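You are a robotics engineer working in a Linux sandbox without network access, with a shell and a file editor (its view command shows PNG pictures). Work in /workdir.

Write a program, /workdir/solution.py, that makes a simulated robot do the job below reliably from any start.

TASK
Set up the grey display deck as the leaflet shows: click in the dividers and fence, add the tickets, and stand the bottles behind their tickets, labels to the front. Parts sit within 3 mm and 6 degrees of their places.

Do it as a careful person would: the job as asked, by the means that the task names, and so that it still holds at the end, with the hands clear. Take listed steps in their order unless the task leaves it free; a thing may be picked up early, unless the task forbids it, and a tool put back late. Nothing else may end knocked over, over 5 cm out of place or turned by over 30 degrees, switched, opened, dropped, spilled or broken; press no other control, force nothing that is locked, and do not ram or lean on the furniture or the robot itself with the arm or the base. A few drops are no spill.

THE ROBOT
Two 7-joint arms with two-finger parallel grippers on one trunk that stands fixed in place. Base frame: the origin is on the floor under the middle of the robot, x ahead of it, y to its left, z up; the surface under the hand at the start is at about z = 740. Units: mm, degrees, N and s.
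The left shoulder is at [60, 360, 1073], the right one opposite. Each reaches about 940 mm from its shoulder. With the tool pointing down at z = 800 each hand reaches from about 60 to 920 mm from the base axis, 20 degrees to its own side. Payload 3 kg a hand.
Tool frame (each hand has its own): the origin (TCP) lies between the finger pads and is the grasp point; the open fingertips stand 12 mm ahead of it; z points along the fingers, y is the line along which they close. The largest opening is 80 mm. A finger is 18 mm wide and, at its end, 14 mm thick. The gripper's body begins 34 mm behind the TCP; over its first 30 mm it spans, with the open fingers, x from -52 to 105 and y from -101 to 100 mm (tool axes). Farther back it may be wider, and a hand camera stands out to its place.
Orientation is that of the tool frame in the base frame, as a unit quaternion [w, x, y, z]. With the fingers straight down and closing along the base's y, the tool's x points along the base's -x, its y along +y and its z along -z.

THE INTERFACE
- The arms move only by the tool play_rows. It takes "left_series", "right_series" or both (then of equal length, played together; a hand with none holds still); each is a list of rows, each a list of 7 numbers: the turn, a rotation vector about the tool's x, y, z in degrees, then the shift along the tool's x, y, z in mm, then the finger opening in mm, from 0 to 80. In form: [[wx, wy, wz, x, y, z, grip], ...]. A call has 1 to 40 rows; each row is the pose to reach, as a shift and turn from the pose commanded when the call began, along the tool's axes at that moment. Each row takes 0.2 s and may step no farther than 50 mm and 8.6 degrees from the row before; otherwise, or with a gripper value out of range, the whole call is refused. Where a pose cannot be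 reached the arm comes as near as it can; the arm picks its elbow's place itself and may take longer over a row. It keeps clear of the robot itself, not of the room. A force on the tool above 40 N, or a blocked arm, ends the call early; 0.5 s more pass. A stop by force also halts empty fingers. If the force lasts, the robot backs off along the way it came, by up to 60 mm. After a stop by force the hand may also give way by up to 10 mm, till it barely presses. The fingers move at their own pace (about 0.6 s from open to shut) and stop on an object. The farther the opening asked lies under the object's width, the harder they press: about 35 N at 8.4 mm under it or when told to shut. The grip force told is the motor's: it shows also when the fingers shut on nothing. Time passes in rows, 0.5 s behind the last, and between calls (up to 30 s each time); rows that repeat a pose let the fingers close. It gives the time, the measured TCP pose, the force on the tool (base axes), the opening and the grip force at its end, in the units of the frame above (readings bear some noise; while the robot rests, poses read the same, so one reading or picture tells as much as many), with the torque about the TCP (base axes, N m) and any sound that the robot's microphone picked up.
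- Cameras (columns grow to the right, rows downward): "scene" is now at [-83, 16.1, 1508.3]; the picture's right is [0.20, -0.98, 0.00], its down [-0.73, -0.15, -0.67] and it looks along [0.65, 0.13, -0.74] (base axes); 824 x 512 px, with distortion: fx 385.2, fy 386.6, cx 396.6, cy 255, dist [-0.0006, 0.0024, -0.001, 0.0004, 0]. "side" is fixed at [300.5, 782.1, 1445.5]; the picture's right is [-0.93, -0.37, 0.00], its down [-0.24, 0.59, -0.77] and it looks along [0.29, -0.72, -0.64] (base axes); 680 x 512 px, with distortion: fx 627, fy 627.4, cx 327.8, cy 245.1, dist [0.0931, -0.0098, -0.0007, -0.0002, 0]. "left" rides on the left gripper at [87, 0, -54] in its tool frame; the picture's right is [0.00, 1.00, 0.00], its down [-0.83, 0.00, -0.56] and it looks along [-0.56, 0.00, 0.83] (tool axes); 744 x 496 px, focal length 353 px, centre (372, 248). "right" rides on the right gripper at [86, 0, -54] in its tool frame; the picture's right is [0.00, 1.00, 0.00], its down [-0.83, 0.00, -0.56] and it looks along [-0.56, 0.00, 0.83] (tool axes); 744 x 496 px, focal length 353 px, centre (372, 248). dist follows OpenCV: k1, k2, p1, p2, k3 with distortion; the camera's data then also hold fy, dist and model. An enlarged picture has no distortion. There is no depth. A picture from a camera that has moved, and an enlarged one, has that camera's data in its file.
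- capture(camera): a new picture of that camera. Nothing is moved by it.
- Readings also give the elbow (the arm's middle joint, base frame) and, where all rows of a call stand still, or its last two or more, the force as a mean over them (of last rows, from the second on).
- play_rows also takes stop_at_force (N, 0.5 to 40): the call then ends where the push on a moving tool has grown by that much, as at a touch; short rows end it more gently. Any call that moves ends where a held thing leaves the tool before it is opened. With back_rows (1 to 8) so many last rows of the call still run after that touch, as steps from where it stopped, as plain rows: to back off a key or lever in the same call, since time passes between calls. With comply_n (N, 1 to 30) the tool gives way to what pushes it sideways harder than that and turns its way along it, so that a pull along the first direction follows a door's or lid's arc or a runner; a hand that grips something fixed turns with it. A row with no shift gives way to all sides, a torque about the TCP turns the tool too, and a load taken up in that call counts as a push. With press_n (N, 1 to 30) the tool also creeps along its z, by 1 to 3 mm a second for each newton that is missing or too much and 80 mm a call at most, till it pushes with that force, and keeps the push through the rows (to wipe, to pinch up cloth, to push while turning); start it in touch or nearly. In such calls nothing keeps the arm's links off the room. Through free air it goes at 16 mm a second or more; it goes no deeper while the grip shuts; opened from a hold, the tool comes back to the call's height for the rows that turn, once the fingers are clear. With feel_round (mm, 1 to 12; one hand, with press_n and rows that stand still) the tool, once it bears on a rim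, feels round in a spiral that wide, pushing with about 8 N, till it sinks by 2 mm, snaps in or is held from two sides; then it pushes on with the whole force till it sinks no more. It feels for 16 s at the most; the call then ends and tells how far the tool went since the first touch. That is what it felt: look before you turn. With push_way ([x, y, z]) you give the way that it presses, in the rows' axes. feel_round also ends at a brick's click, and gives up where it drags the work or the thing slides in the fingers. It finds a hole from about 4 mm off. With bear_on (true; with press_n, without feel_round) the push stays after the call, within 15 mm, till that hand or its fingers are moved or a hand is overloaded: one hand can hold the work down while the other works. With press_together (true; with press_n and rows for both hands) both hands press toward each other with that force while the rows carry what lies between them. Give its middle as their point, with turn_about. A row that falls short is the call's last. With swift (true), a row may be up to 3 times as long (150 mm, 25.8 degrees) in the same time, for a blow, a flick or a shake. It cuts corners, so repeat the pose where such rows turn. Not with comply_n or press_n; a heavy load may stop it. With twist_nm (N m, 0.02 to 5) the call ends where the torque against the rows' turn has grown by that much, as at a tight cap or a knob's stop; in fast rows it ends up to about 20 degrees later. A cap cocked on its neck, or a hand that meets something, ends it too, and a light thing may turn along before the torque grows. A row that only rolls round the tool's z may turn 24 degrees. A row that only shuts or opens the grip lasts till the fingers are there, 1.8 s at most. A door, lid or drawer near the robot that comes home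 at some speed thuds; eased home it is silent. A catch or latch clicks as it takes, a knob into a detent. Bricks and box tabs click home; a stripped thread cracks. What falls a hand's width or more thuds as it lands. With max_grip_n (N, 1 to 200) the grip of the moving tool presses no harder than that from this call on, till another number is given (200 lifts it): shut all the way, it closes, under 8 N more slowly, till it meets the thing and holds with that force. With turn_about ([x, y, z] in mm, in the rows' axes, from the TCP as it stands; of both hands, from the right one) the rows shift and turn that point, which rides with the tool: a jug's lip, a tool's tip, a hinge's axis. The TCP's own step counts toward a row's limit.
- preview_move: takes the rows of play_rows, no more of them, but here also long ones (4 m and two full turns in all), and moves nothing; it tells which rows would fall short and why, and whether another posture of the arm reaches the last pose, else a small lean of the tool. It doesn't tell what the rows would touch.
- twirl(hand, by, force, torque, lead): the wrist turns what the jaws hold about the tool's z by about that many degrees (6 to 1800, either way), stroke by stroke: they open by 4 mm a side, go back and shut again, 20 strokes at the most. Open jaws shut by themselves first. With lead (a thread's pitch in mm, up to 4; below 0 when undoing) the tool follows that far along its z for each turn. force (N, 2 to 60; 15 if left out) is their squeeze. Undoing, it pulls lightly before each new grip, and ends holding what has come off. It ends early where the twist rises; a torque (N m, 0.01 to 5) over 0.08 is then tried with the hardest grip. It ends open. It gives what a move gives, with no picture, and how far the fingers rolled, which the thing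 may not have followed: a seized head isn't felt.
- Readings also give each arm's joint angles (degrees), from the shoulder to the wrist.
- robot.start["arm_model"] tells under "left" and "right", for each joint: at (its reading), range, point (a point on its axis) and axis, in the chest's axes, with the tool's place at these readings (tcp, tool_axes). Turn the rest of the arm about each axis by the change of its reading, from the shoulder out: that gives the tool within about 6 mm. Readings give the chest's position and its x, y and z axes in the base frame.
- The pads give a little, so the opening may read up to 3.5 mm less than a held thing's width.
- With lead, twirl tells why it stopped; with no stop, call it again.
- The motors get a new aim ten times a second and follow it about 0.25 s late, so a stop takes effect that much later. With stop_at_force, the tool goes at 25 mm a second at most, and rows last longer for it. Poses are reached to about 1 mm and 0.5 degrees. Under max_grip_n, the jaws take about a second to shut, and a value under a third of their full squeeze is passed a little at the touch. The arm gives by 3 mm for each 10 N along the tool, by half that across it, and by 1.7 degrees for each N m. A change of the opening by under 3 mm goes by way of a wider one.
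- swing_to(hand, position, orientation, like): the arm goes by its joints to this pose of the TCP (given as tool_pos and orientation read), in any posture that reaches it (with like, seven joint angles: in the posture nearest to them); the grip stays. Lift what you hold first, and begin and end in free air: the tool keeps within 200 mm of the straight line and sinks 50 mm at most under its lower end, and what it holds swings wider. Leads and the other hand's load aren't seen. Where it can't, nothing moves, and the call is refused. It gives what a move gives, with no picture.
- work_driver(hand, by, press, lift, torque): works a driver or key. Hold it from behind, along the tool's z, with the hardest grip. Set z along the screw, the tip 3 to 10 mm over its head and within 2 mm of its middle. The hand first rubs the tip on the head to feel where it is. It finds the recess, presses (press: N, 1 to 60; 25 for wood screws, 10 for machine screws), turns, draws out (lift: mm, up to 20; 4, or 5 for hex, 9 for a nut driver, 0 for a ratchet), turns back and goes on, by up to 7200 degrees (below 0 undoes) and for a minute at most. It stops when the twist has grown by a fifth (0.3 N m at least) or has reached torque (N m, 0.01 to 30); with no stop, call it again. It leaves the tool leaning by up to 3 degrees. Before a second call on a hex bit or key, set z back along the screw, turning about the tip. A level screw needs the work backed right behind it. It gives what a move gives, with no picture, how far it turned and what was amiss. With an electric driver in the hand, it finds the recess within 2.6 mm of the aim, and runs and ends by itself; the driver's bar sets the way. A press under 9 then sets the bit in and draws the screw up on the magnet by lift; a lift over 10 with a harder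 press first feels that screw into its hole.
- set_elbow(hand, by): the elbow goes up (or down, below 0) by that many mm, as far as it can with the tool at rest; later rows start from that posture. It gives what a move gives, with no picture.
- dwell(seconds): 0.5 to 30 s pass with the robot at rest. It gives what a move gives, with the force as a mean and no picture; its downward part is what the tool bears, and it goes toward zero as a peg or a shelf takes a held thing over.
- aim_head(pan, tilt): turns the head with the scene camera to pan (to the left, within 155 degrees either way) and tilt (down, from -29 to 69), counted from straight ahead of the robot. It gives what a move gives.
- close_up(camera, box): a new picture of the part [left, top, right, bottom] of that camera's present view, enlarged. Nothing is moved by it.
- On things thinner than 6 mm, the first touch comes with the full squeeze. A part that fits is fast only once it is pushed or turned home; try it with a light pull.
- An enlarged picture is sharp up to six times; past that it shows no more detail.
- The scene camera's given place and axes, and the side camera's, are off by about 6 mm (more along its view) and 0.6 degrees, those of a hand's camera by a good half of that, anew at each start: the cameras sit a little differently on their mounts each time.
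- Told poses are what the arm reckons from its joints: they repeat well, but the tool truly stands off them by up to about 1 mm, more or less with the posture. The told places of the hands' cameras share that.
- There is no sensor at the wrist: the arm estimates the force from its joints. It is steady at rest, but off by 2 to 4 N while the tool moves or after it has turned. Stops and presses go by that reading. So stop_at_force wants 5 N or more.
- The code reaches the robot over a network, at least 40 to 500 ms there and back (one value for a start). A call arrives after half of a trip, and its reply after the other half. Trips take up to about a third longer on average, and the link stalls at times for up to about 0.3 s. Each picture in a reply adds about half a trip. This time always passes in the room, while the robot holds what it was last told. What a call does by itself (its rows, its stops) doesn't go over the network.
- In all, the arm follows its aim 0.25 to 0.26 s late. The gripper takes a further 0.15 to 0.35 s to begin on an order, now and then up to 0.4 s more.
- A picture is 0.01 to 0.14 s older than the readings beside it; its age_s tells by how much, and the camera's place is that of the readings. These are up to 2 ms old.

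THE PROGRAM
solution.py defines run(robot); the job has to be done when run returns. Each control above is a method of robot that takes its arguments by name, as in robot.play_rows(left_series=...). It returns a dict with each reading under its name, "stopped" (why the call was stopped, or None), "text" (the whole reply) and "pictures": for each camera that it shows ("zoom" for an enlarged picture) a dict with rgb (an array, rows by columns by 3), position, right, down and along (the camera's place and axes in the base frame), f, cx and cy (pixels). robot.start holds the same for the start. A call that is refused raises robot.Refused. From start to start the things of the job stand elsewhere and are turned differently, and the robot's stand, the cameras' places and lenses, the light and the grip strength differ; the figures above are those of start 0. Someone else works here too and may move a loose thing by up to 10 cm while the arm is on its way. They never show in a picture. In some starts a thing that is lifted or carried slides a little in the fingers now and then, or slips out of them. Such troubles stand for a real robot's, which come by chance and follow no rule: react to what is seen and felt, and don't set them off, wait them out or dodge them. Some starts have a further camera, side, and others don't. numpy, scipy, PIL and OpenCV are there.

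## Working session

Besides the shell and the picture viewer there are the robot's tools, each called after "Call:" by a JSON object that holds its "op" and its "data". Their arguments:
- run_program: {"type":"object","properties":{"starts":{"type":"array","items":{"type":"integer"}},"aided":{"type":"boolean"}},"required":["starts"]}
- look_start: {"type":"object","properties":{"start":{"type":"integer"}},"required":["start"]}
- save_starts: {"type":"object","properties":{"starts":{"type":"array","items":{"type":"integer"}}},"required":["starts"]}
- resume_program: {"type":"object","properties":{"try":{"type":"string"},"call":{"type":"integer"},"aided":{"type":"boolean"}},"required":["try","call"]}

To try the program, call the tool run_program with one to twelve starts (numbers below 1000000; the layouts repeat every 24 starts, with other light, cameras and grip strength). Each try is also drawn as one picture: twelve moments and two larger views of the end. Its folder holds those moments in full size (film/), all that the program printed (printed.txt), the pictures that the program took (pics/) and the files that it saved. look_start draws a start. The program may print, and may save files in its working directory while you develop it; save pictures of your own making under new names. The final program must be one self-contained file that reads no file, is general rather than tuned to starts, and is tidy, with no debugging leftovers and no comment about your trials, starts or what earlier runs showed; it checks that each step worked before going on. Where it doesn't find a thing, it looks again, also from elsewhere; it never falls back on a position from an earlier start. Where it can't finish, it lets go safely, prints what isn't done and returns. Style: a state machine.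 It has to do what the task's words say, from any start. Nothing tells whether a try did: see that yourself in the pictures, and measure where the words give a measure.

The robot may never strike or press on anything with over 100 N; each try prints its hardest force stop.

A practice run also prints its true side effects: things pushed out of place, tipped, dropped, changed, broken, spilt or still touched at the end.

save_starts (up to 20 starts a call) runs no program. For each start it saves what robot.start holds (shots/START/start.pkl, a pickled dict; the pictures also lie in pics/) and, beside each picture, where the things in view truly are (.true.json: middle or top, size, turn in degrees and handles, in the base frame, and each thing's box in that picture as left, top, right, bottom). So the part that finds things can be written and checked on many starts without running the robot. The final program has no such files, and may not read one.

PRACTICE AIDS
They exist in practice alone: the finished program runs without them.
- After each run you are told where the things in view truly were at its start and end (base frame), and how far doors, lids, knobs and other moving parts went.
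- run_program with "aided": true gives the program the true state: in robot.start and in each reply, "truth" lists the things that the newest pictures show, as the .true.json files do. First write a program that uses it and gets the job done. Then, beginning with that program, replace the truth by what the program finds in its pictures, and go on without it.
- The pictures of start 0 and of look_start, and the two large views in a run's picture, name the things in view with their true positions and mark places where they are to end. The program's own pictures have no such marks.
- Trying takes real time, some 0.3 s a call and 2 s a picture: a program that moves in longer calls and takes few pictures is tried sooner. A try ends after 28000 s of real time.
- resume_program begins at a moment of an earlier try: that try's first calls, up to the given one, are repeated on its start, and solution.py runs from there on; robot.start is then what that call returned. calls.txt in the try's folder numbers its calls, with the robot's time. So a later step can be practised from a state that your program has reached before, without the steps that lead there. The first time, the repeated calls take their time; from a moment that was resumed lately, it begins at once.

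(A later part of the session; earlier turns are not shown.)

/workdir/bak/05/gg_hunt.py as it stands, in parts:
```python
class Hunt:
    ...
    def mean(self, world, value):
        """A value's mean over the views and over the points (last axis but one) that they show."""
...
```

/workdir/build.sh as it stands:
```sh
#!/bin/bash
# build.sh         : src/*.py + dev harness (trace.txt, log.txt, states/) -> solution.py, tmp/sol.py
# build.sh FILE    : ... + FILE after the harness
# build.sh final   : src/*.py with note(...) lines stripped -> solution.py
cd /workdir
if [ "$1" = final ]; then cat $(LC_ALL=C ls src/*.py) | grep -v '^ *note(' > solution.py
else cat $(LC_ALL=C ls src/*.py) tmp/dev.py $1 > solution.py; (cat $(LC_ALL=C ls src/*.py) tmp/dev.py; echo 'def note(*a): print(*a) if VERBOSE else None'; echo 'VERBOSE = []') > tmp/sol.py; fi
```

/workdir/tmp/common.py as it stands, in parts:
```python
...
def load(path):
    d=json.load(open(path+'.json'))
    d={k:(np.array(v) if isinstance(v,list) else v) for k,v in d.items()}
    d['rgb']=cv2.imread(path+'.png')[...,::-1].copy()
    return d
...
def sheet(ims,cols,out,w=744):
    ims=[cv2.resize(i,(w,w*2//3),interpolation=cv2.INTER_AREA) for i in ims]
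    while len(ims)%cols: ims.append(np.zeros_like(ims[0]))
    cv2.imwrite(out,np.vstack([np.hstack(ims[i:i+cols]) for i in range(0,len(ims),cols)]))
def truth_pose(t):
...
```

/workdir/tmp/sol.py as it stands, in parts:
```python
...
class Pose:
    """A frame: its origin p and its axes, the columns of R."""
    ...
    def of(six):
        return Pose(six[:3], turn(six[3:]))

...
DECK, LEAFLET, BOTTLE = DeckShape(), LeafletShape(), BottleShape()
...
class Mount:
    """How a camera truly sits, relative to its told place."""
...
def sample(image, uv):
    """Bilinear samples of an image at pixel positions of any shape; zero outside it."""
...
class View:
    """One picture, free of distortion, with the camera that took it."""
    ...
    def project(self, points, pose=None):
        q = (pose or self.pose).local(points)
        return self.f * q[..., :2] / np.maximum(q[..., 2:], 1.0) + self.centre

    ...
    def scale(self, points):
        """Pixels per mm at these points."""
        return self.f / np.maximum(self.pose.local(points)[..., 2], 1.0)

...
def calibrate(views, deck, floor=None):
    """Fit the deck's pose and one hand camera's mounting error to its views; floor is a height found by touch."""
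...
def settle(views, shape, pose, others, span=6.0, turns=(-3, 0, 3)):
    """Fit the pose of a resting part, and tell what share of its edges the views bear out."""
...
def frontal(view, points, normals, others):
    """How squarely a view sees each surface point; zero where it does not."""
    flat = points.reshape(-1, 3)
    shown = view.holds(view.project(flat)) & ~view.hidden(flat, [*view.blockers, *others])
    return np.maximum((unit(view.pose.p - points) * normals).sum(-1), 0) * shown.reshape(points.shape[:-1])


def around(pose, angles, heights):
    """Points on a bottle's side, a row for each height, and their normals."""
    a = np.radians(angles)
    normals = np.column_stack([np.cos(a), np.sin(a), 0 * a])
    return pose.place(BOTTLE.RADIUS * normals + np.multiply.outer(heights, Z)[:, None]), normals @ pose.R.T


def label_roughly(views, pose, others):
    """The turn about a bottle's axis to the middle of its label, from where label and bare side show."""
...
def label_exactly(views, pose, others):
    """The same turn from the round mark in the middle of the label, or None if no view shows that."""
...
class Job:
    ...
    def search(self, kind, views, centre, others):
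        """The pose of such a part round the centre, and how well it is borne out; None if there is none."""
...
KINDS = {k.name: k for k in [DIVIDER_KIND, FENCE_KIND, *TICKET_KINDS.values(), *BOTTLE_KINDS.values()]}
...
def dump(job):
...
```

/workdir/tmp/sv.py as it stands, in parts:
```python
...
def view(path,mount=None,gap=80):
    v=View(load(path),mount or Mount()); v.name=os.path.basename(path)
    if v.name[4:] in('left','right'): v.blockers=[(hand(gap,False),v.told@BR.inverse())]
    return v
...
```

Call:
{"op": "run_program", "data": {"starts": [200,201,202,203,204,205]}}

```text
start 200: the program ran to its end; ended at 874 s after 462 calls; force stops 0; side effects: none; picture: runs/030_start200/film.png
truly, at the start (base frame, mm): pine price ticket middle [592.0, 86.0, 759.0], turned -67.0 degrees; small pine disinfectant bottle middle [668.0, 234.0, 762.0], turned -86.0 degrees; small pine disinfectant bottle middle [656.0, 413.0, 763.0], turned -105.0 degrees; whitener price ticket middle [583.0, -68.0, 759.0], turned -74.0 degrees; small fabric whitener bottle middle [676.0, 314.0, 762.0], turned -91.0 degrees; small fabric whitener bottle middle [490.0, -64.0, 762.0], turned 148.0 degrees; rose price ticket middle [617.0, 157.0, 759.0], turned 125.0 degrees; small rose floor cleaner bottle middle [807.0, 385.0, 763.0], turned 170.0 degrees; small rose floor cleaner bottle middle [801.0, 226.0, 811.0], turned 49.0 degrees; lane divider middle [696.0, -109.0, 769.0], turned -111.0 degrees; lane divider middle [778.0, -161.0, 769.0], turned -88.0 degrees; front fence middle [763.0, -224.0, 756.0], turned 9.0 degrees; thumb nut middle [730.0, 493.0, 747.0], turned 90.0 degrees; offer peg middle [610.0, 558.0, 752.0], turned 90.0 degrees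; offer peg middle [670.0, 558.0, 752.0], turned 90.0 degrees
truly, at the end (base frame, mm): pine price ticket middle [651.0, 121.0, 769.0], turned -90.0 degrees; small pine disinfectant bottle middle [668.0, 234.0, 762.0], turned -86.0 degrees; small pine disinfectant bottle middle [656.0, 413.0, 763.0], turned -105.0 degrees; whitener price ticket middle [651.0, 50.0, 769.0], turned -90.0 degrees; small fabric whitener bottle middle [676.0, 314.0, 762.0], turned -91.0 degrees; small fabric whitener bottle middle [490.0, -64.0, 762.0], turned 148.0 degrees; rose price ticket middle [651.0, -20.0, 769.0], turned -90.0 degrees; small rose floor cleaner bottle middle [807.0, 385.0, 763.0], turned 170.0 degrees; small rose floor cleaner bottle middle [769.0, -20.0, 829.0], turned 115.0 degrees; lane divider middle [754.0, 15.0, 779.0], turned -90.0 degrees; lane divider middle [754.0, 86.0, 779.0], turned -90.0 degrees; front fence middle [680.0, 50.0, 766.0], turned 90.0 degrees; offer peg middle [610.0, 558.0, 752.0], turned 90.0 degrees; drink mix name block middle [610.0, 645.0, 756.0], turned -85.0 degrees
Not done: the back pine bottle, the back whitener bottle, the back rose bottle, the front pine bottle, the front whitener bottle, the front rose bottle. Last trouble: the label is not to be seen.

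start 201: the program ran to its end; ended at 825 s after 455 calls; force stops 0; side effects: none; picture: runs/030_start201/film.png
truly, at the start (base frame, mm): pine price ticket middle [546.0, 42.0, 759.0], turned -98.0 degrees; small pine disinfectant bottle middle [625.0, 236.0, 762.0], turned -94.0 degrees; small pine disinfectant bottle middle [586.0, 417.0, 763.0], turned -88.0 degrees; whitener price ticket middle [560.0, -19.0, 759.0], turned 149.0 degrees; small fabric whitener bottle middle [636.0, 325.0, 762.0], turned -84.0 degrees; small fabric whitener bottle middle [490.0, -144.0, 762.0], turned 151.0 degrees; rose price ticket middle [563.0, 137.0, 759.0], turned 136.0 degrees; small rose floor cleaner bottle middle [832.0, 358.0, 763.0], turned 178.0 degrees; small rose floor cleaner bottle middle [755.0, 235.0, 811.0], turned 40.0 degrees; lane divider middle [677.0, -113.0, 769.0], turned -90.0 degrees; lane divider middle [690.0, -171.0, 769.0], turned -109.0 degrees; front fence middle [610.0, -253.0, 756.0], turned -2.0 degrees; thumb nut middle [680.0, 493.0, 747.0], turned 90.0 degrees; offer peg middle [560.0, 558.0, 752.0], turned 90.0 degrees; offer peg middle [620.0, 558.0, 752.0], turned 90.0 degrees; thumb nut middle [710.0, 555.0, 747.0], turned 90.0 degrees
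truly, at the end (base frame, mm): pine price ticket middle [601.0, 121.0, 769.0], turned -90.0 degrees; small pine disinfectant bottle middle [674.0, 121.0, 829.0], turned -89.0 degrees; small pine disinfectant bottle middle [729.0, 121.0, 829.0], turned -91.0 degrees; whitener price ticket middle [601.0, 51.0, 769.0], turned -90.0 degrees; small fabric whitener bottle middle [729.0, 51.0, 829.0], turned -90.0 degrees; small fabric whitener bottle middle [672.0, 50.0, 829.0], turned -90.0 degrees; rose price ticket middle [601.0, -20.0, 769.0], turned -90.0 degrees; small rose floor cleaner bottle middle [673.0, -20.0, 829.0], turned -90.0 degrees; small rose floor cleaner bottle middle [729.0, -21.0, 829.0], turned -90.0 degrees; lane divider middle [704.0, 86.0, 779.0], turned -90.0 degrees; lane divider middle [704.0, 15.0, 779.0], turned -90.0 degrees; front fence middle [630.0, 50.0, 766.0], turned 90.0 degrees; offer peg middle [560.0, 558.0, 752.0], turned 90.0 degrees; drink mix name block middle [560.0, 645.0, 756.0], turned -85.0 degrees; offer peg middle [620.0, 558.0, 752.0], turned 90.0 degrees
The display is set up.

start 202: the program ran to its end; ended at 1097 s after 517 calls; force stops 0; side effects: none; picture: runs/030_start202/film.png
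truly, at the start (base frame, mm): pine price ticket middle [590.0, -76.0, 759.0], turned -65.0 degrees; small pine disinfectant bottle middle [681.0, 143.0, 762.0], turned -89.0 degrees; small pine disinfectant bottle middle [668.0, 315.0, 763.0], turned -92.0 degrees; whitener price ticket middle [595.0, -149.0, 759.0], turned -104.0 degrees; small fabric whitener bottle middle [682.0, 222.0, 762.0], turned -97.0 degrees; small fabric whitener bottle middle [511.0, -159.0, 762.0], turned -174.0 degrees; rose price ticket middle [554.0, 1.0, 759.0], turned -161.0 degrees; small rose floor cleaner bottle middle [900.0, 261.0, 763.0], turned 169.0 degrees; small rose floor cleaner bottle middle [806.0, 151.0, 811.0], turned 42.0 degrees; lane divider middle [689.0, -218.0, 769.0], turned -114.0 degrees; lane divider middle [751.0, -287.0, 769.0], turned -91.0 degrees; front fence middle [703.0, -321.0, 756.0], turned 3.0 degrees; thumb nut middle [730.0, 393.0, 747.0], turned 90.0 degrees; offer peg middle [610.0, 458.0, 752.0], turned 90.0 degrees; offer peg middle [670.0, 458.0, 752.0], turned 90.0 degrees; thumb nut middle [760.0, 455.0, 747.0], turned 90.0 degrees
truly, at the end (base frame, mm): pine price ticket middle [651.0, 21.0, 769.0], turned -90.0 degrees; small pine disinfectant bottle middle [723.0, 21.0, 829.0], turned -91.0 degrees; small pine disinfectant bottle middle [779.0, 21.0, 829.0], turned -90.0 degrees; whitener price ticket middle [651.0, -49.0, 769.0], turned -90.0 degrees; small fabric whitener bottle middle [723.0, -50.0, 829.0], turned -90.0 degrees; small fabric whitener bottle middle [780.0, -50.0, 829.0], turned -90.0 degrees; rose price ticket middle [651.0, -120.0, 769.0], turned -90.0 degrees; small rose floor cleaner bottle middle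 [722.0, -120.0, 829.0], turned -90.0 degrees; small rose floor cleaner bottle middle [779.0, -121.0, 829.0], turned -91.0 degrees; lane divider middle [755.0, -85.0, 779.0], turned -90.0 degrees; lane divider middle [755.0, -14.0, 779.0], turned -90.0 degrees; front fence middle [680.0, -50.0, 766.0], turned 90.0 degrees; drink mix name block middle [610.0, 545.0, 756.0], turned -85.0 degrees; offer peg middle [610.0, 458.0, 752.0], turned 90.0 degrees
The display is set up.

start 203: the program ran to its end; ended at 829 s after 504 calls; force stops 0; side effects: none; picture: runs/030_start203/film.png
truly, at the start (base frame, mm): pine price ticket middle [524.0, 136.0, 759.0], turned -95.0 degrees; small pine disinfectant bottle middle [570.0, 279.0, 762.0], turned -95.0 degrees; small pine disinfectant bottle middle [620.0, 458.0, 763.0], turned -89.0 degrees; whitener price ticket middle [539.0, 27.0, 759.0], turned -34.0 degrees; small fabric whitener bottle middle [619.0, 368.0, 762.0], turned -90.0 degrees; small fabric whitener bottle middle [461.0, -41.0, 762.0], turned -177.0 degrees; rose price ticket middle [480.0, 191.0, 759.0], turned 0.0 degrees; small rose floor cleaner bottle middle [845.0, 425.0, 763.0], turned -156.0 degrees; small rose floor cleaner bottle middle [719.0, 286.0, 811.0], turned 55.0 degrees; lane divider middle [647.0, -69.0, 769.0], turned -116.0 degrees; lane divider middle [737.0, -136.0, 769.0], turned -92.0 degrees; front fence middle [738.0, -208.0, 756.0], turned -26.0 degrees; thumb nut middle [680.0, 543.0, 747.0], turned 90.0 degrees
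truly, at the end (base frame, mm): pine price ticket middle [601.0, 171.0, 769.0], turned -90.0 degrees; small pine disinfectant bottle middle [730.0, 171.0, 829.0], turned -91.0 degrees; small pine disinfectant bottle middle [672.0, 172.0, 829.0], turned -89.0 degrees; whitener price ticket middle [601.0, 101.0, 769.0], turned -90.0 degrees; small fabric whitener bottle middle [729.0, 100.0, 829.0], turned -89.0 degrees; small fabric whitener bottle middle [672.0, 100.0, 829.0], turned -89.0 degrees; rose price ticket middle [601.0, 30.0, 769.0], turned -90.0 degrees; small rose floor cleaner bottle middle [671.0, 30.0, 829.0], turned -89.0 degrees; small rose floor cleaner bottle middle [730.0, 29.0, 829.0], turned -91.0 degrees; lane divider middle [704.0, 136.0, 779.0], turned -90.0 degrees; lane divider middle [704.0, 65.0, 779.0], turned -90.0 degrees; front fence middle [630.0, 100.0, 766.0], turned 90.0 degrees; offer peg middle [560.0, 608.0, 752.0], turned 90.0 degrees; drink mix name block middle [560.0, 695.0, 756.0], turned -85.0 degrees; offer peg middle [620.0, 608.0, 752.0], turned 90.0 degrees
The display is set up.

start 204: the program ran to its end; ended at 795 s after 472 calls; force stops 0; side effects: none; picture: runs/030_start204/film.png
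truly, at the start (base frame, mm): pine price ticket middle [522.0, 9.0, 759.0], turned -63.0 degrees; small pine disinfectant bottle middle [601.0, 184.0, 762.0], turned -84.0 degrees; small pine disinfectant bottle middle [620.0, 351.0, 763.0], turned -97.0 degrees; whitener price ticket middle [563.0, -114.0, 759.0], turned -150.0 degrees; small fabric whitener bottle middle [626.0, 263.0, 762.0], turned -91.0 degrees; small fabric whitener bottle middle [448.0, -127.0, 762.0], turned -164.0 degrees; rose price ticket middle [510.0, 99.0, 759.0], turned -80.0 degrees; small rose floor cleaner bottle middle [857.0, 316.0, 763.0], turned 157.0 degrees; small rose floor cleaner bottle middle [755.0, 185.0, 811.0], turned 40.0 degrees; lane divider middle [721.0, -169.0, 769.0], turned -85.0 degrees; lane divider middle [624.0, -238.0, 769.0], turned -92.0 degrees; front fence middle [769.0, -302.0, 756.0], turned 6.0 degrees
truly, at the end (base frame, mm): pine price ticket middle [601.0, 71.0, 769.0], turned -90.0 degrees; small pine disinfectant bottle middle [728.0, 71.0, 829.0], turned -90.0 degrees; small pine disinfectant bottle middle [673.0, 71.0, 829.0], turned -89.0 degrees; whitener price ticket middle [601.0, 0.0, 769.0], turned -90.0 degrees; small fabric whitener bottle middle [728.0, 1.0, 829.0], turned -90.0 degrees; small fabric whitener bottle middle [673.0, 0.0, 829.0], turned -91.0 degrees; rose price ticket middle [601.0, -70.0, 769.0], turned -90.0 degrees; small rose floor cleaner bottle middle [673.0, -71.0, 829.0], turned -89.0 degrees; small rose floor cleaner bottle middle [729.0, -70.0, 829.0], turned -87.0 degrees; lane divider middle [705.0, -35.0, 779.0], turned -90.0 degrees; lane divider middle [705.0, 35.0, 779.0], turned -90.0 degrees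; front fence middle [630.0, 0.0, 766.0], turned 90.0 degrees; offer peg middle [560.0, 508.0, 752.0], turned 90.0 degrees; drink mix name block middle [560.0, 595.0, 756.0], turned -85.0 degrees; offer peg middle [620.0, 508.0, 752.0], turned 90.0 degrees; pine name block middle [632.0, 595.0, 756.0], turned -88.0 degrees
The display is set up.

start 205: the program ran to its end; ended at 866 s after 486 calls; force stops 0; side effects: none; picture: runs/030_start205/film.png
truly, at the start (base frame, mm): pine price ticket middle [569.0, 82.0, 759.0], turned -77.0 degrees; small pine disinfectant bottle middle [681.0, 193.0, 762.0], turned -89.0 degrees; small pine disinfectant bottle middle [669.0, 380.0, 763.0], turned -87.0 degrees; whitener price ticket middle [545.0, -46.0, 759.0], turned 26.0 degrees; small fabric whitener bottle middle [670.0, 276.0, 762.0], turned -95.0 degrees; small fabric whitener bottle middle [487.0, -166.0, 762.0], turned 156.0 degrees; rose price ticket middle [535.0, 13.0, 759.0], turned 75.0 degrees; small rose floor cleaner bottle middle [820.0, 309.0, 763.0], turned 174.0 degrees; small rose floor cleaner bottle middle [805.0, 185.0, 811.0], turned 40.0 degrees; lane divider middle [760.0, -157.0, 769.0], turned -92.0 degrees; lane divider middle [620.0, -193.0, 769.0], turned -119.0 degrees; front fence middle [728.0, -267.0, 756.0], turned 3.0 degrees; thumb nut middle [730.0, 443.0, 747.0], turned 90.0 degrees
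truly, at the end (base frame, mm): pine price ticket middle [651.0, 71.0, 769.0], turned -90.0 degrees; small pine disinfectant bottle middle [723.0, 72.0, 829.0], turned -90.0 degrees; small pine disinfectant bottle middle [779.0, 71.0, 829.0], turned -88.0 degrees; whitener price ticket middle [651.0, 0.0, 769.0], turned -90.0 degrees; small fabric whitener bottle middle [779.0, 0.0, 829.0], turned -90.0 degrees; small fabric whitener bottle middle [721.0, 2.0, 829.0], turned -90.0 degrees; rose price ticket middle [651.0, -71.0, 769.0], turned -90.0 degrees; small rose floor cleaner bottle middle [723.0, -71.0, 829.0], turned -90.0 degrees; small rose floor cleaner bottle middle [779.0, -70.0, 829.0], turned -90.0 degrees; lane divider middle [755.0, -35.0, 779.0], turned -90.0 degrees; lane divider middle [754.0, 36.0, 779.0], turned -90.0 degrees; front fence middle [680.0, 0.0, 766.0], turned 90.0 degrees; offer peg middle [610.0, 508.0, 752.0], turned 90.0 degrees; drink mix name block middle [610.0, 595.0, 756.0], turned -85.0 degrees
The display is set up.
```

```bash
cd /workdir && ls runs/030_start200 && ls runs/030_start200/pics | tr '\n' ' ' | cut -c1-100; ls runs/030_start200/pics/*.png | wc -l; sed -n '255,300p' runs/030_start200/calls.txt | cut -c1-110
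```

```text
calls.txt
film
film.png
pics
printed.txt
solution.py
000_left.json 000_left.png 000_right.json 000_right.png 000_scene.json 000_scene.png 000_side.json 0
143
255 483.8 s play_rows
256 488.4 s play_rows
257 488.6 s capture
258 488.9 s close_up
259 490.5 s play_rows
260 492.4 s play_rows
261 492.6 s capture
262 492.9 s close_up
263 494.6 s play_rows
264 499.4 s play_rows
265 500.4 s play_rows
266 501.3 s play_rows
267 502.2 s play_rows
268 504.7 s play_rows
269 506.0 s play_rows
270 507.4 s play_rows
271 511.9 s play_rows
272 517.2 s play_rows
273 517.4 s capture
274 520.9 s swing_to
275 521.8 s play_rows
276 521.9 s capture
277 525.8 s play_rows
278 526.0 s capture
279 530.8 s play_rows
280 531.6 s play_rows
281 531.8 s close_up
282 538.5 s play_rows
283 539.4 s play_rows
284 539.5 s capture
285 541.0 s play_rows
286 541.2 s capture
287 543.4 s play_rows
288 544.5 s play_rows
289 546.0 s play_rows
290 550.5 s play_rows
291 550.7 s capture
292 551.0 s close_up
293 552.7 s play_rows
294 554.6 s play_rows
295 554.8 s capture
296 555.1 s close_up
297 556.8 s play_rows
298 561.4 s play_rows
299 562.3 s play_rows
300 563.4 s play_rows
```

View /workdir/runs/030_start200/film.png

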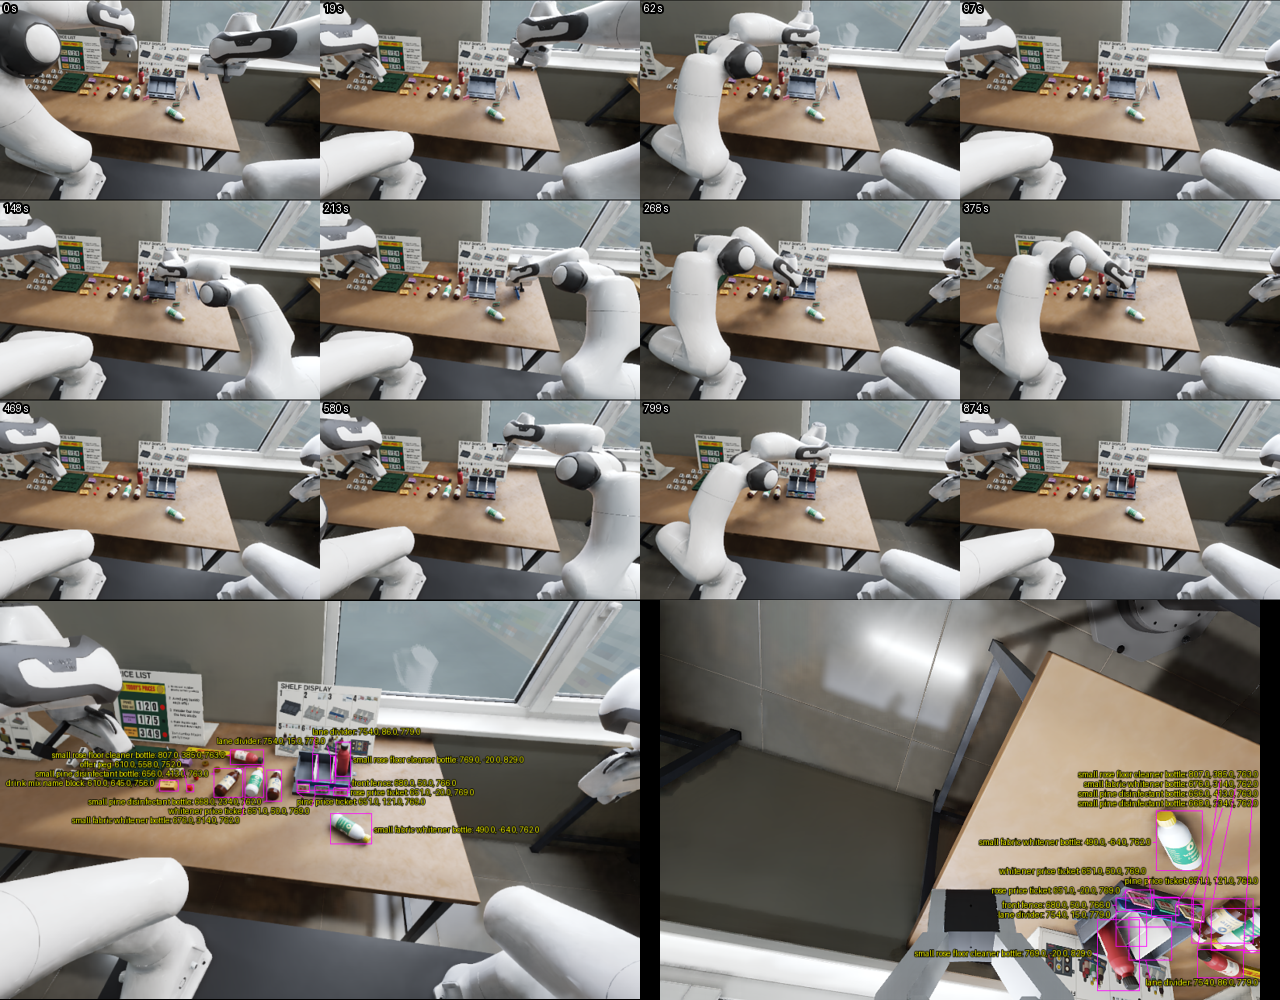

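```bash
cd /workdir && ./build.sh && cd tmp && cat > t_lab.py <<'E'
from common import *
from sol import *
import glob,pickle
run='/workdir/runs/030_start200'
fs=[f[:-4] for f in sorted(glob.glob(run+'/pics/*.png'))]
print([f.split('/')[-1] for f in fs[:24]])
deck=Pose((638,50,758)); mounts={c:Mount() for c in ('left','right','zoom')}
sv={c:[View(load(f),mounts[c]) for f in fs[4:22] if f.endswith(c)] for c in mounts}
for c in ('left','right'): print(calibrate(sv[c][:6],deck,758).six())
pose=truth_pose(dict(name='small rose bottle',centre=(801,226,811),yaw=49,tilt=0))[2]
views=sv['left'][:6]+sv['right'][:6]
pose,sh=settle(views,BOTTLE,pose,[(DECK,deck)]); print(pose.six(),sh)
print('exact',label_exactly(views,pose,[(DECK,deck)]),'rough',label_roughly(views,pose,[(DECK,deck)]))
ims=[]
angles=np.arange(-180,180.0); pts,nrm=around(pose,angles,np.arange(100,5,-0.5))
for v in views:
    print(label_exactly([v],pose,[(DECK,deck)]),label_roughly([v],pose,[(DECK,deck)]))
    s=sample(v.rgb,v.project(pts))*255*(frontal(v,pts[40],nrm,[])>0)[None,:,None]
    ims.append(s.astype(np.uint8)[...,::-1].copy())
sheet(ims,4,'o.png',372)
E
python3 t_lab.py
```

```text
['000_left', '000_right', '000_scene', '000_side', '004_scene', '005_zoom', '007_zoom', '011_right', '013_right', '016_right', '018_right', '021_right', '024_right', '030_left', '033_left', '036_left', '038_left', '042_left', '046_left', '056_zoom', '057_zoom', '060_right', '062_right', '068_right']
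[638.22892839  49.38429491 757.99991468   0.           0.           0.02685236]
[638.10830163  49.85352434 757.99782299   0.           0.          -0.01423506]
[800.5814272  225.06454237 741.03095449   0.           0.         -38.85123048] 0.6414048059149723
exact 139.0 rough -4.0
None 8.0
None 0.0
None 0.0
None -180.0
None -64.0
139.0 -20.0
None -180.0
None 4.0
None 0.0
None -20.0
None -60.0
None 12.0
```

View /workdir/tmp/o.png

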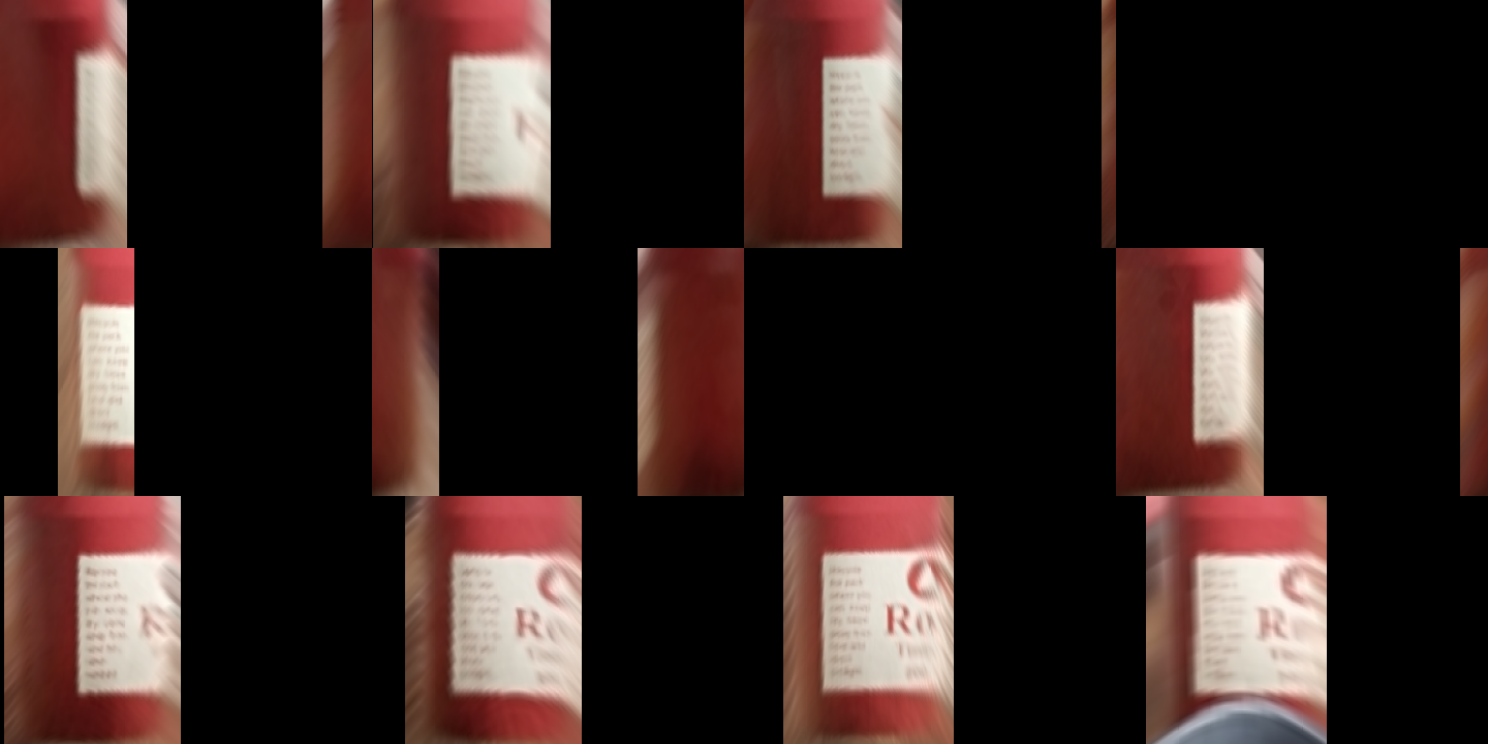

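```bash
cd /workdir/tmp && cat > t_lab2.py <<'E'
from common import *
from sol import *
import glob,pickle,re,sys
def sightings(view,pose,others):
    pixel = np.radians(BOTTLE.RADIUS)
    x, z = np.meshgrid(np.arange(-29, 30) * pixel, np.arange(-22, 23) * pixel)
    mark = (np.hypot(x, z) < 8.8) & ~((z > -5.2) & (np.abs(x) < 0.42 * (5.8 - z)))
    mark = cv2.GaussianBlur(mark.astype(np.float32), (0, 0), 1.5)
    angles = np.arange(-209, 210.0)
    points, normals = around(pose, angles, BOTTLE.MARK_HEIGHT + np.arange(-30, 31) * pixel)
    strip = sample(view.tone, view.project(points)).mean(2)
    square = frontal(view, points[30], normals, others)
    weight = np.minimum(square[8:-50], square[50:-8]) * square[29:-29]
    M=cv2.matchTemplate(strip, mark, cv2.TM_CCOEFF_NORMED); C=cv2.matchTemplate(strip, mark, cv2.TM_CCOEFF)/(mark.var()*mark.size)
    fit = np.abs(M).max(0) * (weight > 0.04)
    i = fit.argmax(); j=np.abs(M[:,i]).argmax()
    return fit[i],angles[i+29],C[j,i],weight[i],view.scale(points[30,i+29]),j
rows=[]; rough=[]; seen=set()
for run in sorted(glob.glob('/workdir/runs/0[12]*_start*'),reverse=True)[int(sys.argv[1])::2]:
    n=int(re.search(r'(\d+)$',run).group(1))
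    sts=sorted(glob.glob(run+'/states/*.pkl'),key=lambda s:int(s.split('/')[-1][:-4]))
    if n in seen or not sts or n==68 or int(sts[0].split('/')[-1][:-4])>70: continue
    st=pickle.load(open(sts[0],'rb')); last=int(sts[0].split('/')[-1][:-4])
    things=[(k,Pose(p,R)) for k,p,R,_ in st['things']]
    bodies=[(KINDS[k].shape,p) for k,p in things]+[(DECK,Pose.of(st['deck']))]
    seen.add(n); views=[]
    for f in sorted(glob.glob(run+'/pics/0[0-4]*.png')):
        cam=f.split('_')[-1][:-4]; num=int(f.split('/')[-1][:3])
        if cam in('side','scene') or num==0 or num>last+2: continue
        views.append(View(load(f[:-4]),Mount(Pose.of(st['mounts'][{'left':1,'right':2,'zoom':0}[cam]]))))
    for k,pose in things:
        if 'bottle' not in k: continue
        others=[b for b in bodies if b[1] is not pose]
        for v in views:
            s=sightings(v,pose,others)
            if s[0]>0.45: rows.append((n,k,*s))
        rough.append((n,k,pose.lean,label_roughly(views,pose,others),label_exactly(views,pose,others)))
pickle.dump((rows,rough),open(f'lab_rows{sys.argv[1]}.pkl','wb'))
E
(python3 t_lab2.py 0 & python3 t_lab2.py 1; wait); cat > t_lab3.py <<'E'
import pickle,numpy as np
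np.set_printoptions(precision=2,suppress=True,linewidth=170)
rows,rough=[sum((pickle.load(open(f'lab_rows{i}.pkl','rb'))[j] for i in (0,1)),[]) for j in (0,1)]
for k in ('pine bottle','whitener bottle','rose bottle'):
    A=np.array([r[2:] for r in rows if r[1]==k],float); ok=np.abs(A[:,1])<14
    for lo in (0.55,0.62):
        m=A[:,0]>lo
        print(k,lo,'true',(m&ok).sum(),'amp',np.percentile(A[m&ok,2],(0,2,10,50,90,98,100)),'false',(m&~ok).sum())
    print(A[(A[:,0]>0.56)&~ok][:14])
    R=np.array([r[3] for r in rough if r[1]==k and r[4] is not None]); print('  rough where exact',len(R),np.percentile(np.abs(R),(50,90,97,100)), 'no exact',sum(r[1]==k and r[4] is None for r in rough))
E
python3 t_lab3.py
```

```text
pine bottle 0.55 true 625 amp [-0.66 -0.55 -0.5  -0.37 -0.24 -0.18  0.32] false 22
pine bottle 0.62 true 578 amp [-0.66 -0.55 -0.5  -0.38 -0.25 -0.2  -0.15] false 2
[[  0.6   16.     0.22   0.88   0.81  13.  ]
 [  0.58 123.    -0.51   0.32   0.49  15.  ]
 [  0.57 122.    -0.62   0.22   0.58   0.  ]
 [  0.57 131.    -0.41   0.22   0.53   4.  ]
 [  0.59 119.    -0.77   0.3    0.49   4.  ]
 [  0.58 126.    -0.56   0.25   0.48   0.  ]
 [  0.57 -16.     0.15   0.44   1.11  10.  ]
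 [  0.57 -16.     0.23   0.46   1.06  14.  ]
 [  0.6  123.    -0.61   0.26   0.49   6.  ]
 [  0.57 123.    -0.6    0.17   0.86  16.  ]
 [  0.62 119.    -0.69   0.26   0.58   7.  ]
 [  0.64 -14.    -0.22   0.27   0.59  10.  ]
 [  0.58 119.    -0.64   0.23   0.59  12.  ]
 [  0.57  15.     0.24   0.87   0.86  12.  ]]
  rough where exact 99 [ 4.    8.    8.24 12.  ] no exact 0
whitener bottle 0.55 true 754 amp [0.15 0.2  0.27 0.49 0.66 0.73 0.86] false 91
whitener bottle 0.62 true 707 amp [0.17 0.2  0.29 0.51 0.66 0.73 0.86] false 11
[[   0.57 -116.      0.26    0.17    0.78    4.  ]
 [   0.63  -78.     -0.24    0.66    0.92   15.  ]
 [   0.59  -63.      0.14    0.79    0.82    6.  ]
 [   0.59 -118.      0.19    0.1     0.87    0.  ]
 [   0.58  -63.      0.02    0.07    0.61   13.  ]
 [   0.58  -80.     -0.23    0.7     0.96   15.  ]
 [   0.57  -59.      0.13    0.62    0.77    6.  ]
 [   0.61  -79.     -0.19    0.78    0.83   14.  ]
 [   0.59 -117.      0.25    0.06    0.83    0.  ]
 [   0.58 -115.      0.28    0.12    1.      7.  ]
 [   0.61 -117.      0.23    0.1     0.92    6.  ]
 [   0.58  -42.     -0.17    0.26    0.58    7.  ]
 [   0.61  -81.     -0.42    0.39    1.02   12.  ]
 [   0.61  -81.     -0.28    0.53    0.93   12.  ]]
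  rough where exact 99 [ 4.  8.  8. 28.] no exact 0
rose bottle 0.55 true 185 amp [-0.76 -0.73 -0.63 -0.41 -0.19 -0.09  0.15] false 126
rose bottle 0.62 true 164 amp [-0.76 -0.74 -0.66 -0.47 -0.22 -0.11  0.15] false 8
[[   0.6  -139.      0.04    0.39    0.98    2.  ]
 [   0.61  -48.      0.25    0.07    1.26   11.  ]
 [   0.59  147.     -0.04    0.16    0.94    2.  ]
 [   0.59  -48.      0.17    0.06    1.06   10.  ]
 [   0.57 -145.     -0.06    0.15    1.1    16.  ]
 [   0.56  -41.      0.07    0.18    0.95    6.  ]
 [   0.57  -41.      0.09    0.15    0.75    6.  ]
 [   0.62 -138.     -0.08    0.14    1.36   16.  ]
 [   0.58   45.      0.11    0.17    0.51    4.  ]
 [   0.58  -50.      0.2     0.08    1.26   10.  ]
 [   0.58  -70.      0.16    0.06    1.02   11.  ]
 [   0.57  -44.      0.12    0.12    0.92    9.  ]
 [   0.6   -44.      0.07    0.1     0.74    6.  ]
 [   0.59  -40.      0.1     0.16    0.76   10.  ]]
  rough where exact 92 [ 0.  8. 12. 48.] no exact 8
```

```bash
cd /workdir && grep -n "face(\|label_exactly(\|last_seen" src/*.py tmp/dev.py tmp/exp_drop.py | cut -c1-170; sed -n 1,40p src/dd_world.py
```

```text
src/g_search.py:137:            pose = face(patch.views, TICKET, pose, known + bodies)[0] if kind.shape is TICKET else pose
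src/g_search.py:145:        thing.pose = face(patch.views, thing.shape, thing.pose, others)[0]
src/h_facing.py:32:def label_exactly(views, pose, others):
src/h_facing.py:81:def face(views, shape, pose, others):
src/h_facing.py:84:        exact = label_exactly(views, pose, others)
src/j_job.py:40:        self.missing, self.last_seen, self.aim, self.hemmed_in = [], None, None, None
src/j_job.py:190:            return face(views, kind.shape, self.world.at_rest(kind.shape, pose), others)[0], share
src/j_job.py:224:        if self.last_seen is not None:
src/j_job.py:225:            centres.append(np.array([*self.last_seen[:2], world.table]))
src/j_job.py:226:            centres.sort(key=lambda centre: np.linalg.norm(centre - self.last_seen))
src/j_job.py:235:                self.last_seen = None
src/j_job.py:290:        if self.missing or self.last_seen is not None:
src/j_job.py:304:            self.last_seen = middle(thing.shape, thing.pose)
src/j_job.py:359:        self.last_seen, self.move = middle(thing.shape, target), None
src/j_job.py:415:            turned = label_exactly(views, pose, others)
src/j_job.py:534:                self.last_seen = middle(thing.shape, thing.pose)
src/j_job.py:568:        faced, sure = face(views, thing.shape, pose, others)
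src/j_job.py:582:        pose = pose @ Pose(R=turn(Z * (label_exactly(views, pose, others) or 0)))
src/j_job.py:635:        self.last_seen = middle(thing.shape, arm.pose @ arm.hold if arm.held else thing.pose)
src/j_job.py:636:        if self.world.placed and DECK.distance(self.world.deck.local(self.last_seen) * (1, 1, 0)) < 120:
src/j_job.py:651:        self.move, self.last_seen = aside, move.target.p if self.world.on_deck(move.target) else aside.target.p
# ----------------------------------------------------------------------------
# The parts, and what is known about the table
# ----------------------------------------------------------------------------

class Trouble(Exception):
    """A step did not work out."""


@dataclass(eq=False)
class Kind:
    name: str
    shape: object
    paints: list     # pairs of a material and points inside the shape that it covers


def plate_kind(name, shape, material):
    a = shape.length / 2 - 6
    return Kind(name, shape, [(material, lattice(np.linspace(-a, a, 9), [0], (4, shape.height - 2)))])


def bottle_kind(name, body, label, cap):
    def rings(radius, *heights):
        return np.array([radius * way + Z * z for z in heights for way in (X, Y, -X, -Y)])
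    return Kind(name, BOTTLE, [(body, rings(18, 10, 96)), (label, rings(12, 50)), (cap, rings(8, 135))])


DIVIDER_KIND = plate_kind("divider", DIVIDER, "white")
FENCE_KIND = plate_kind("fence", FENCE, "blue")
TICKET_KINDS = {product: plate_kind(f"{product} ticket", TICKET, material) for product, material in
                (("pine", "khaki"), ("whitener", "green"), ("rose", "pink"))}
BOTTLE_KINDS = {"pine": bottle_kind("pine bottle", "brown", "cream", "white"),
                "whitener": bottle_kind("whitener bottle", "white", "green", "yellow"),
                "rose": bottle_kind("rose bottle", "red", "white", "black")}


@dataclass(eq=False)
class Thing:
    kind: Kind
    pose: Pose
```

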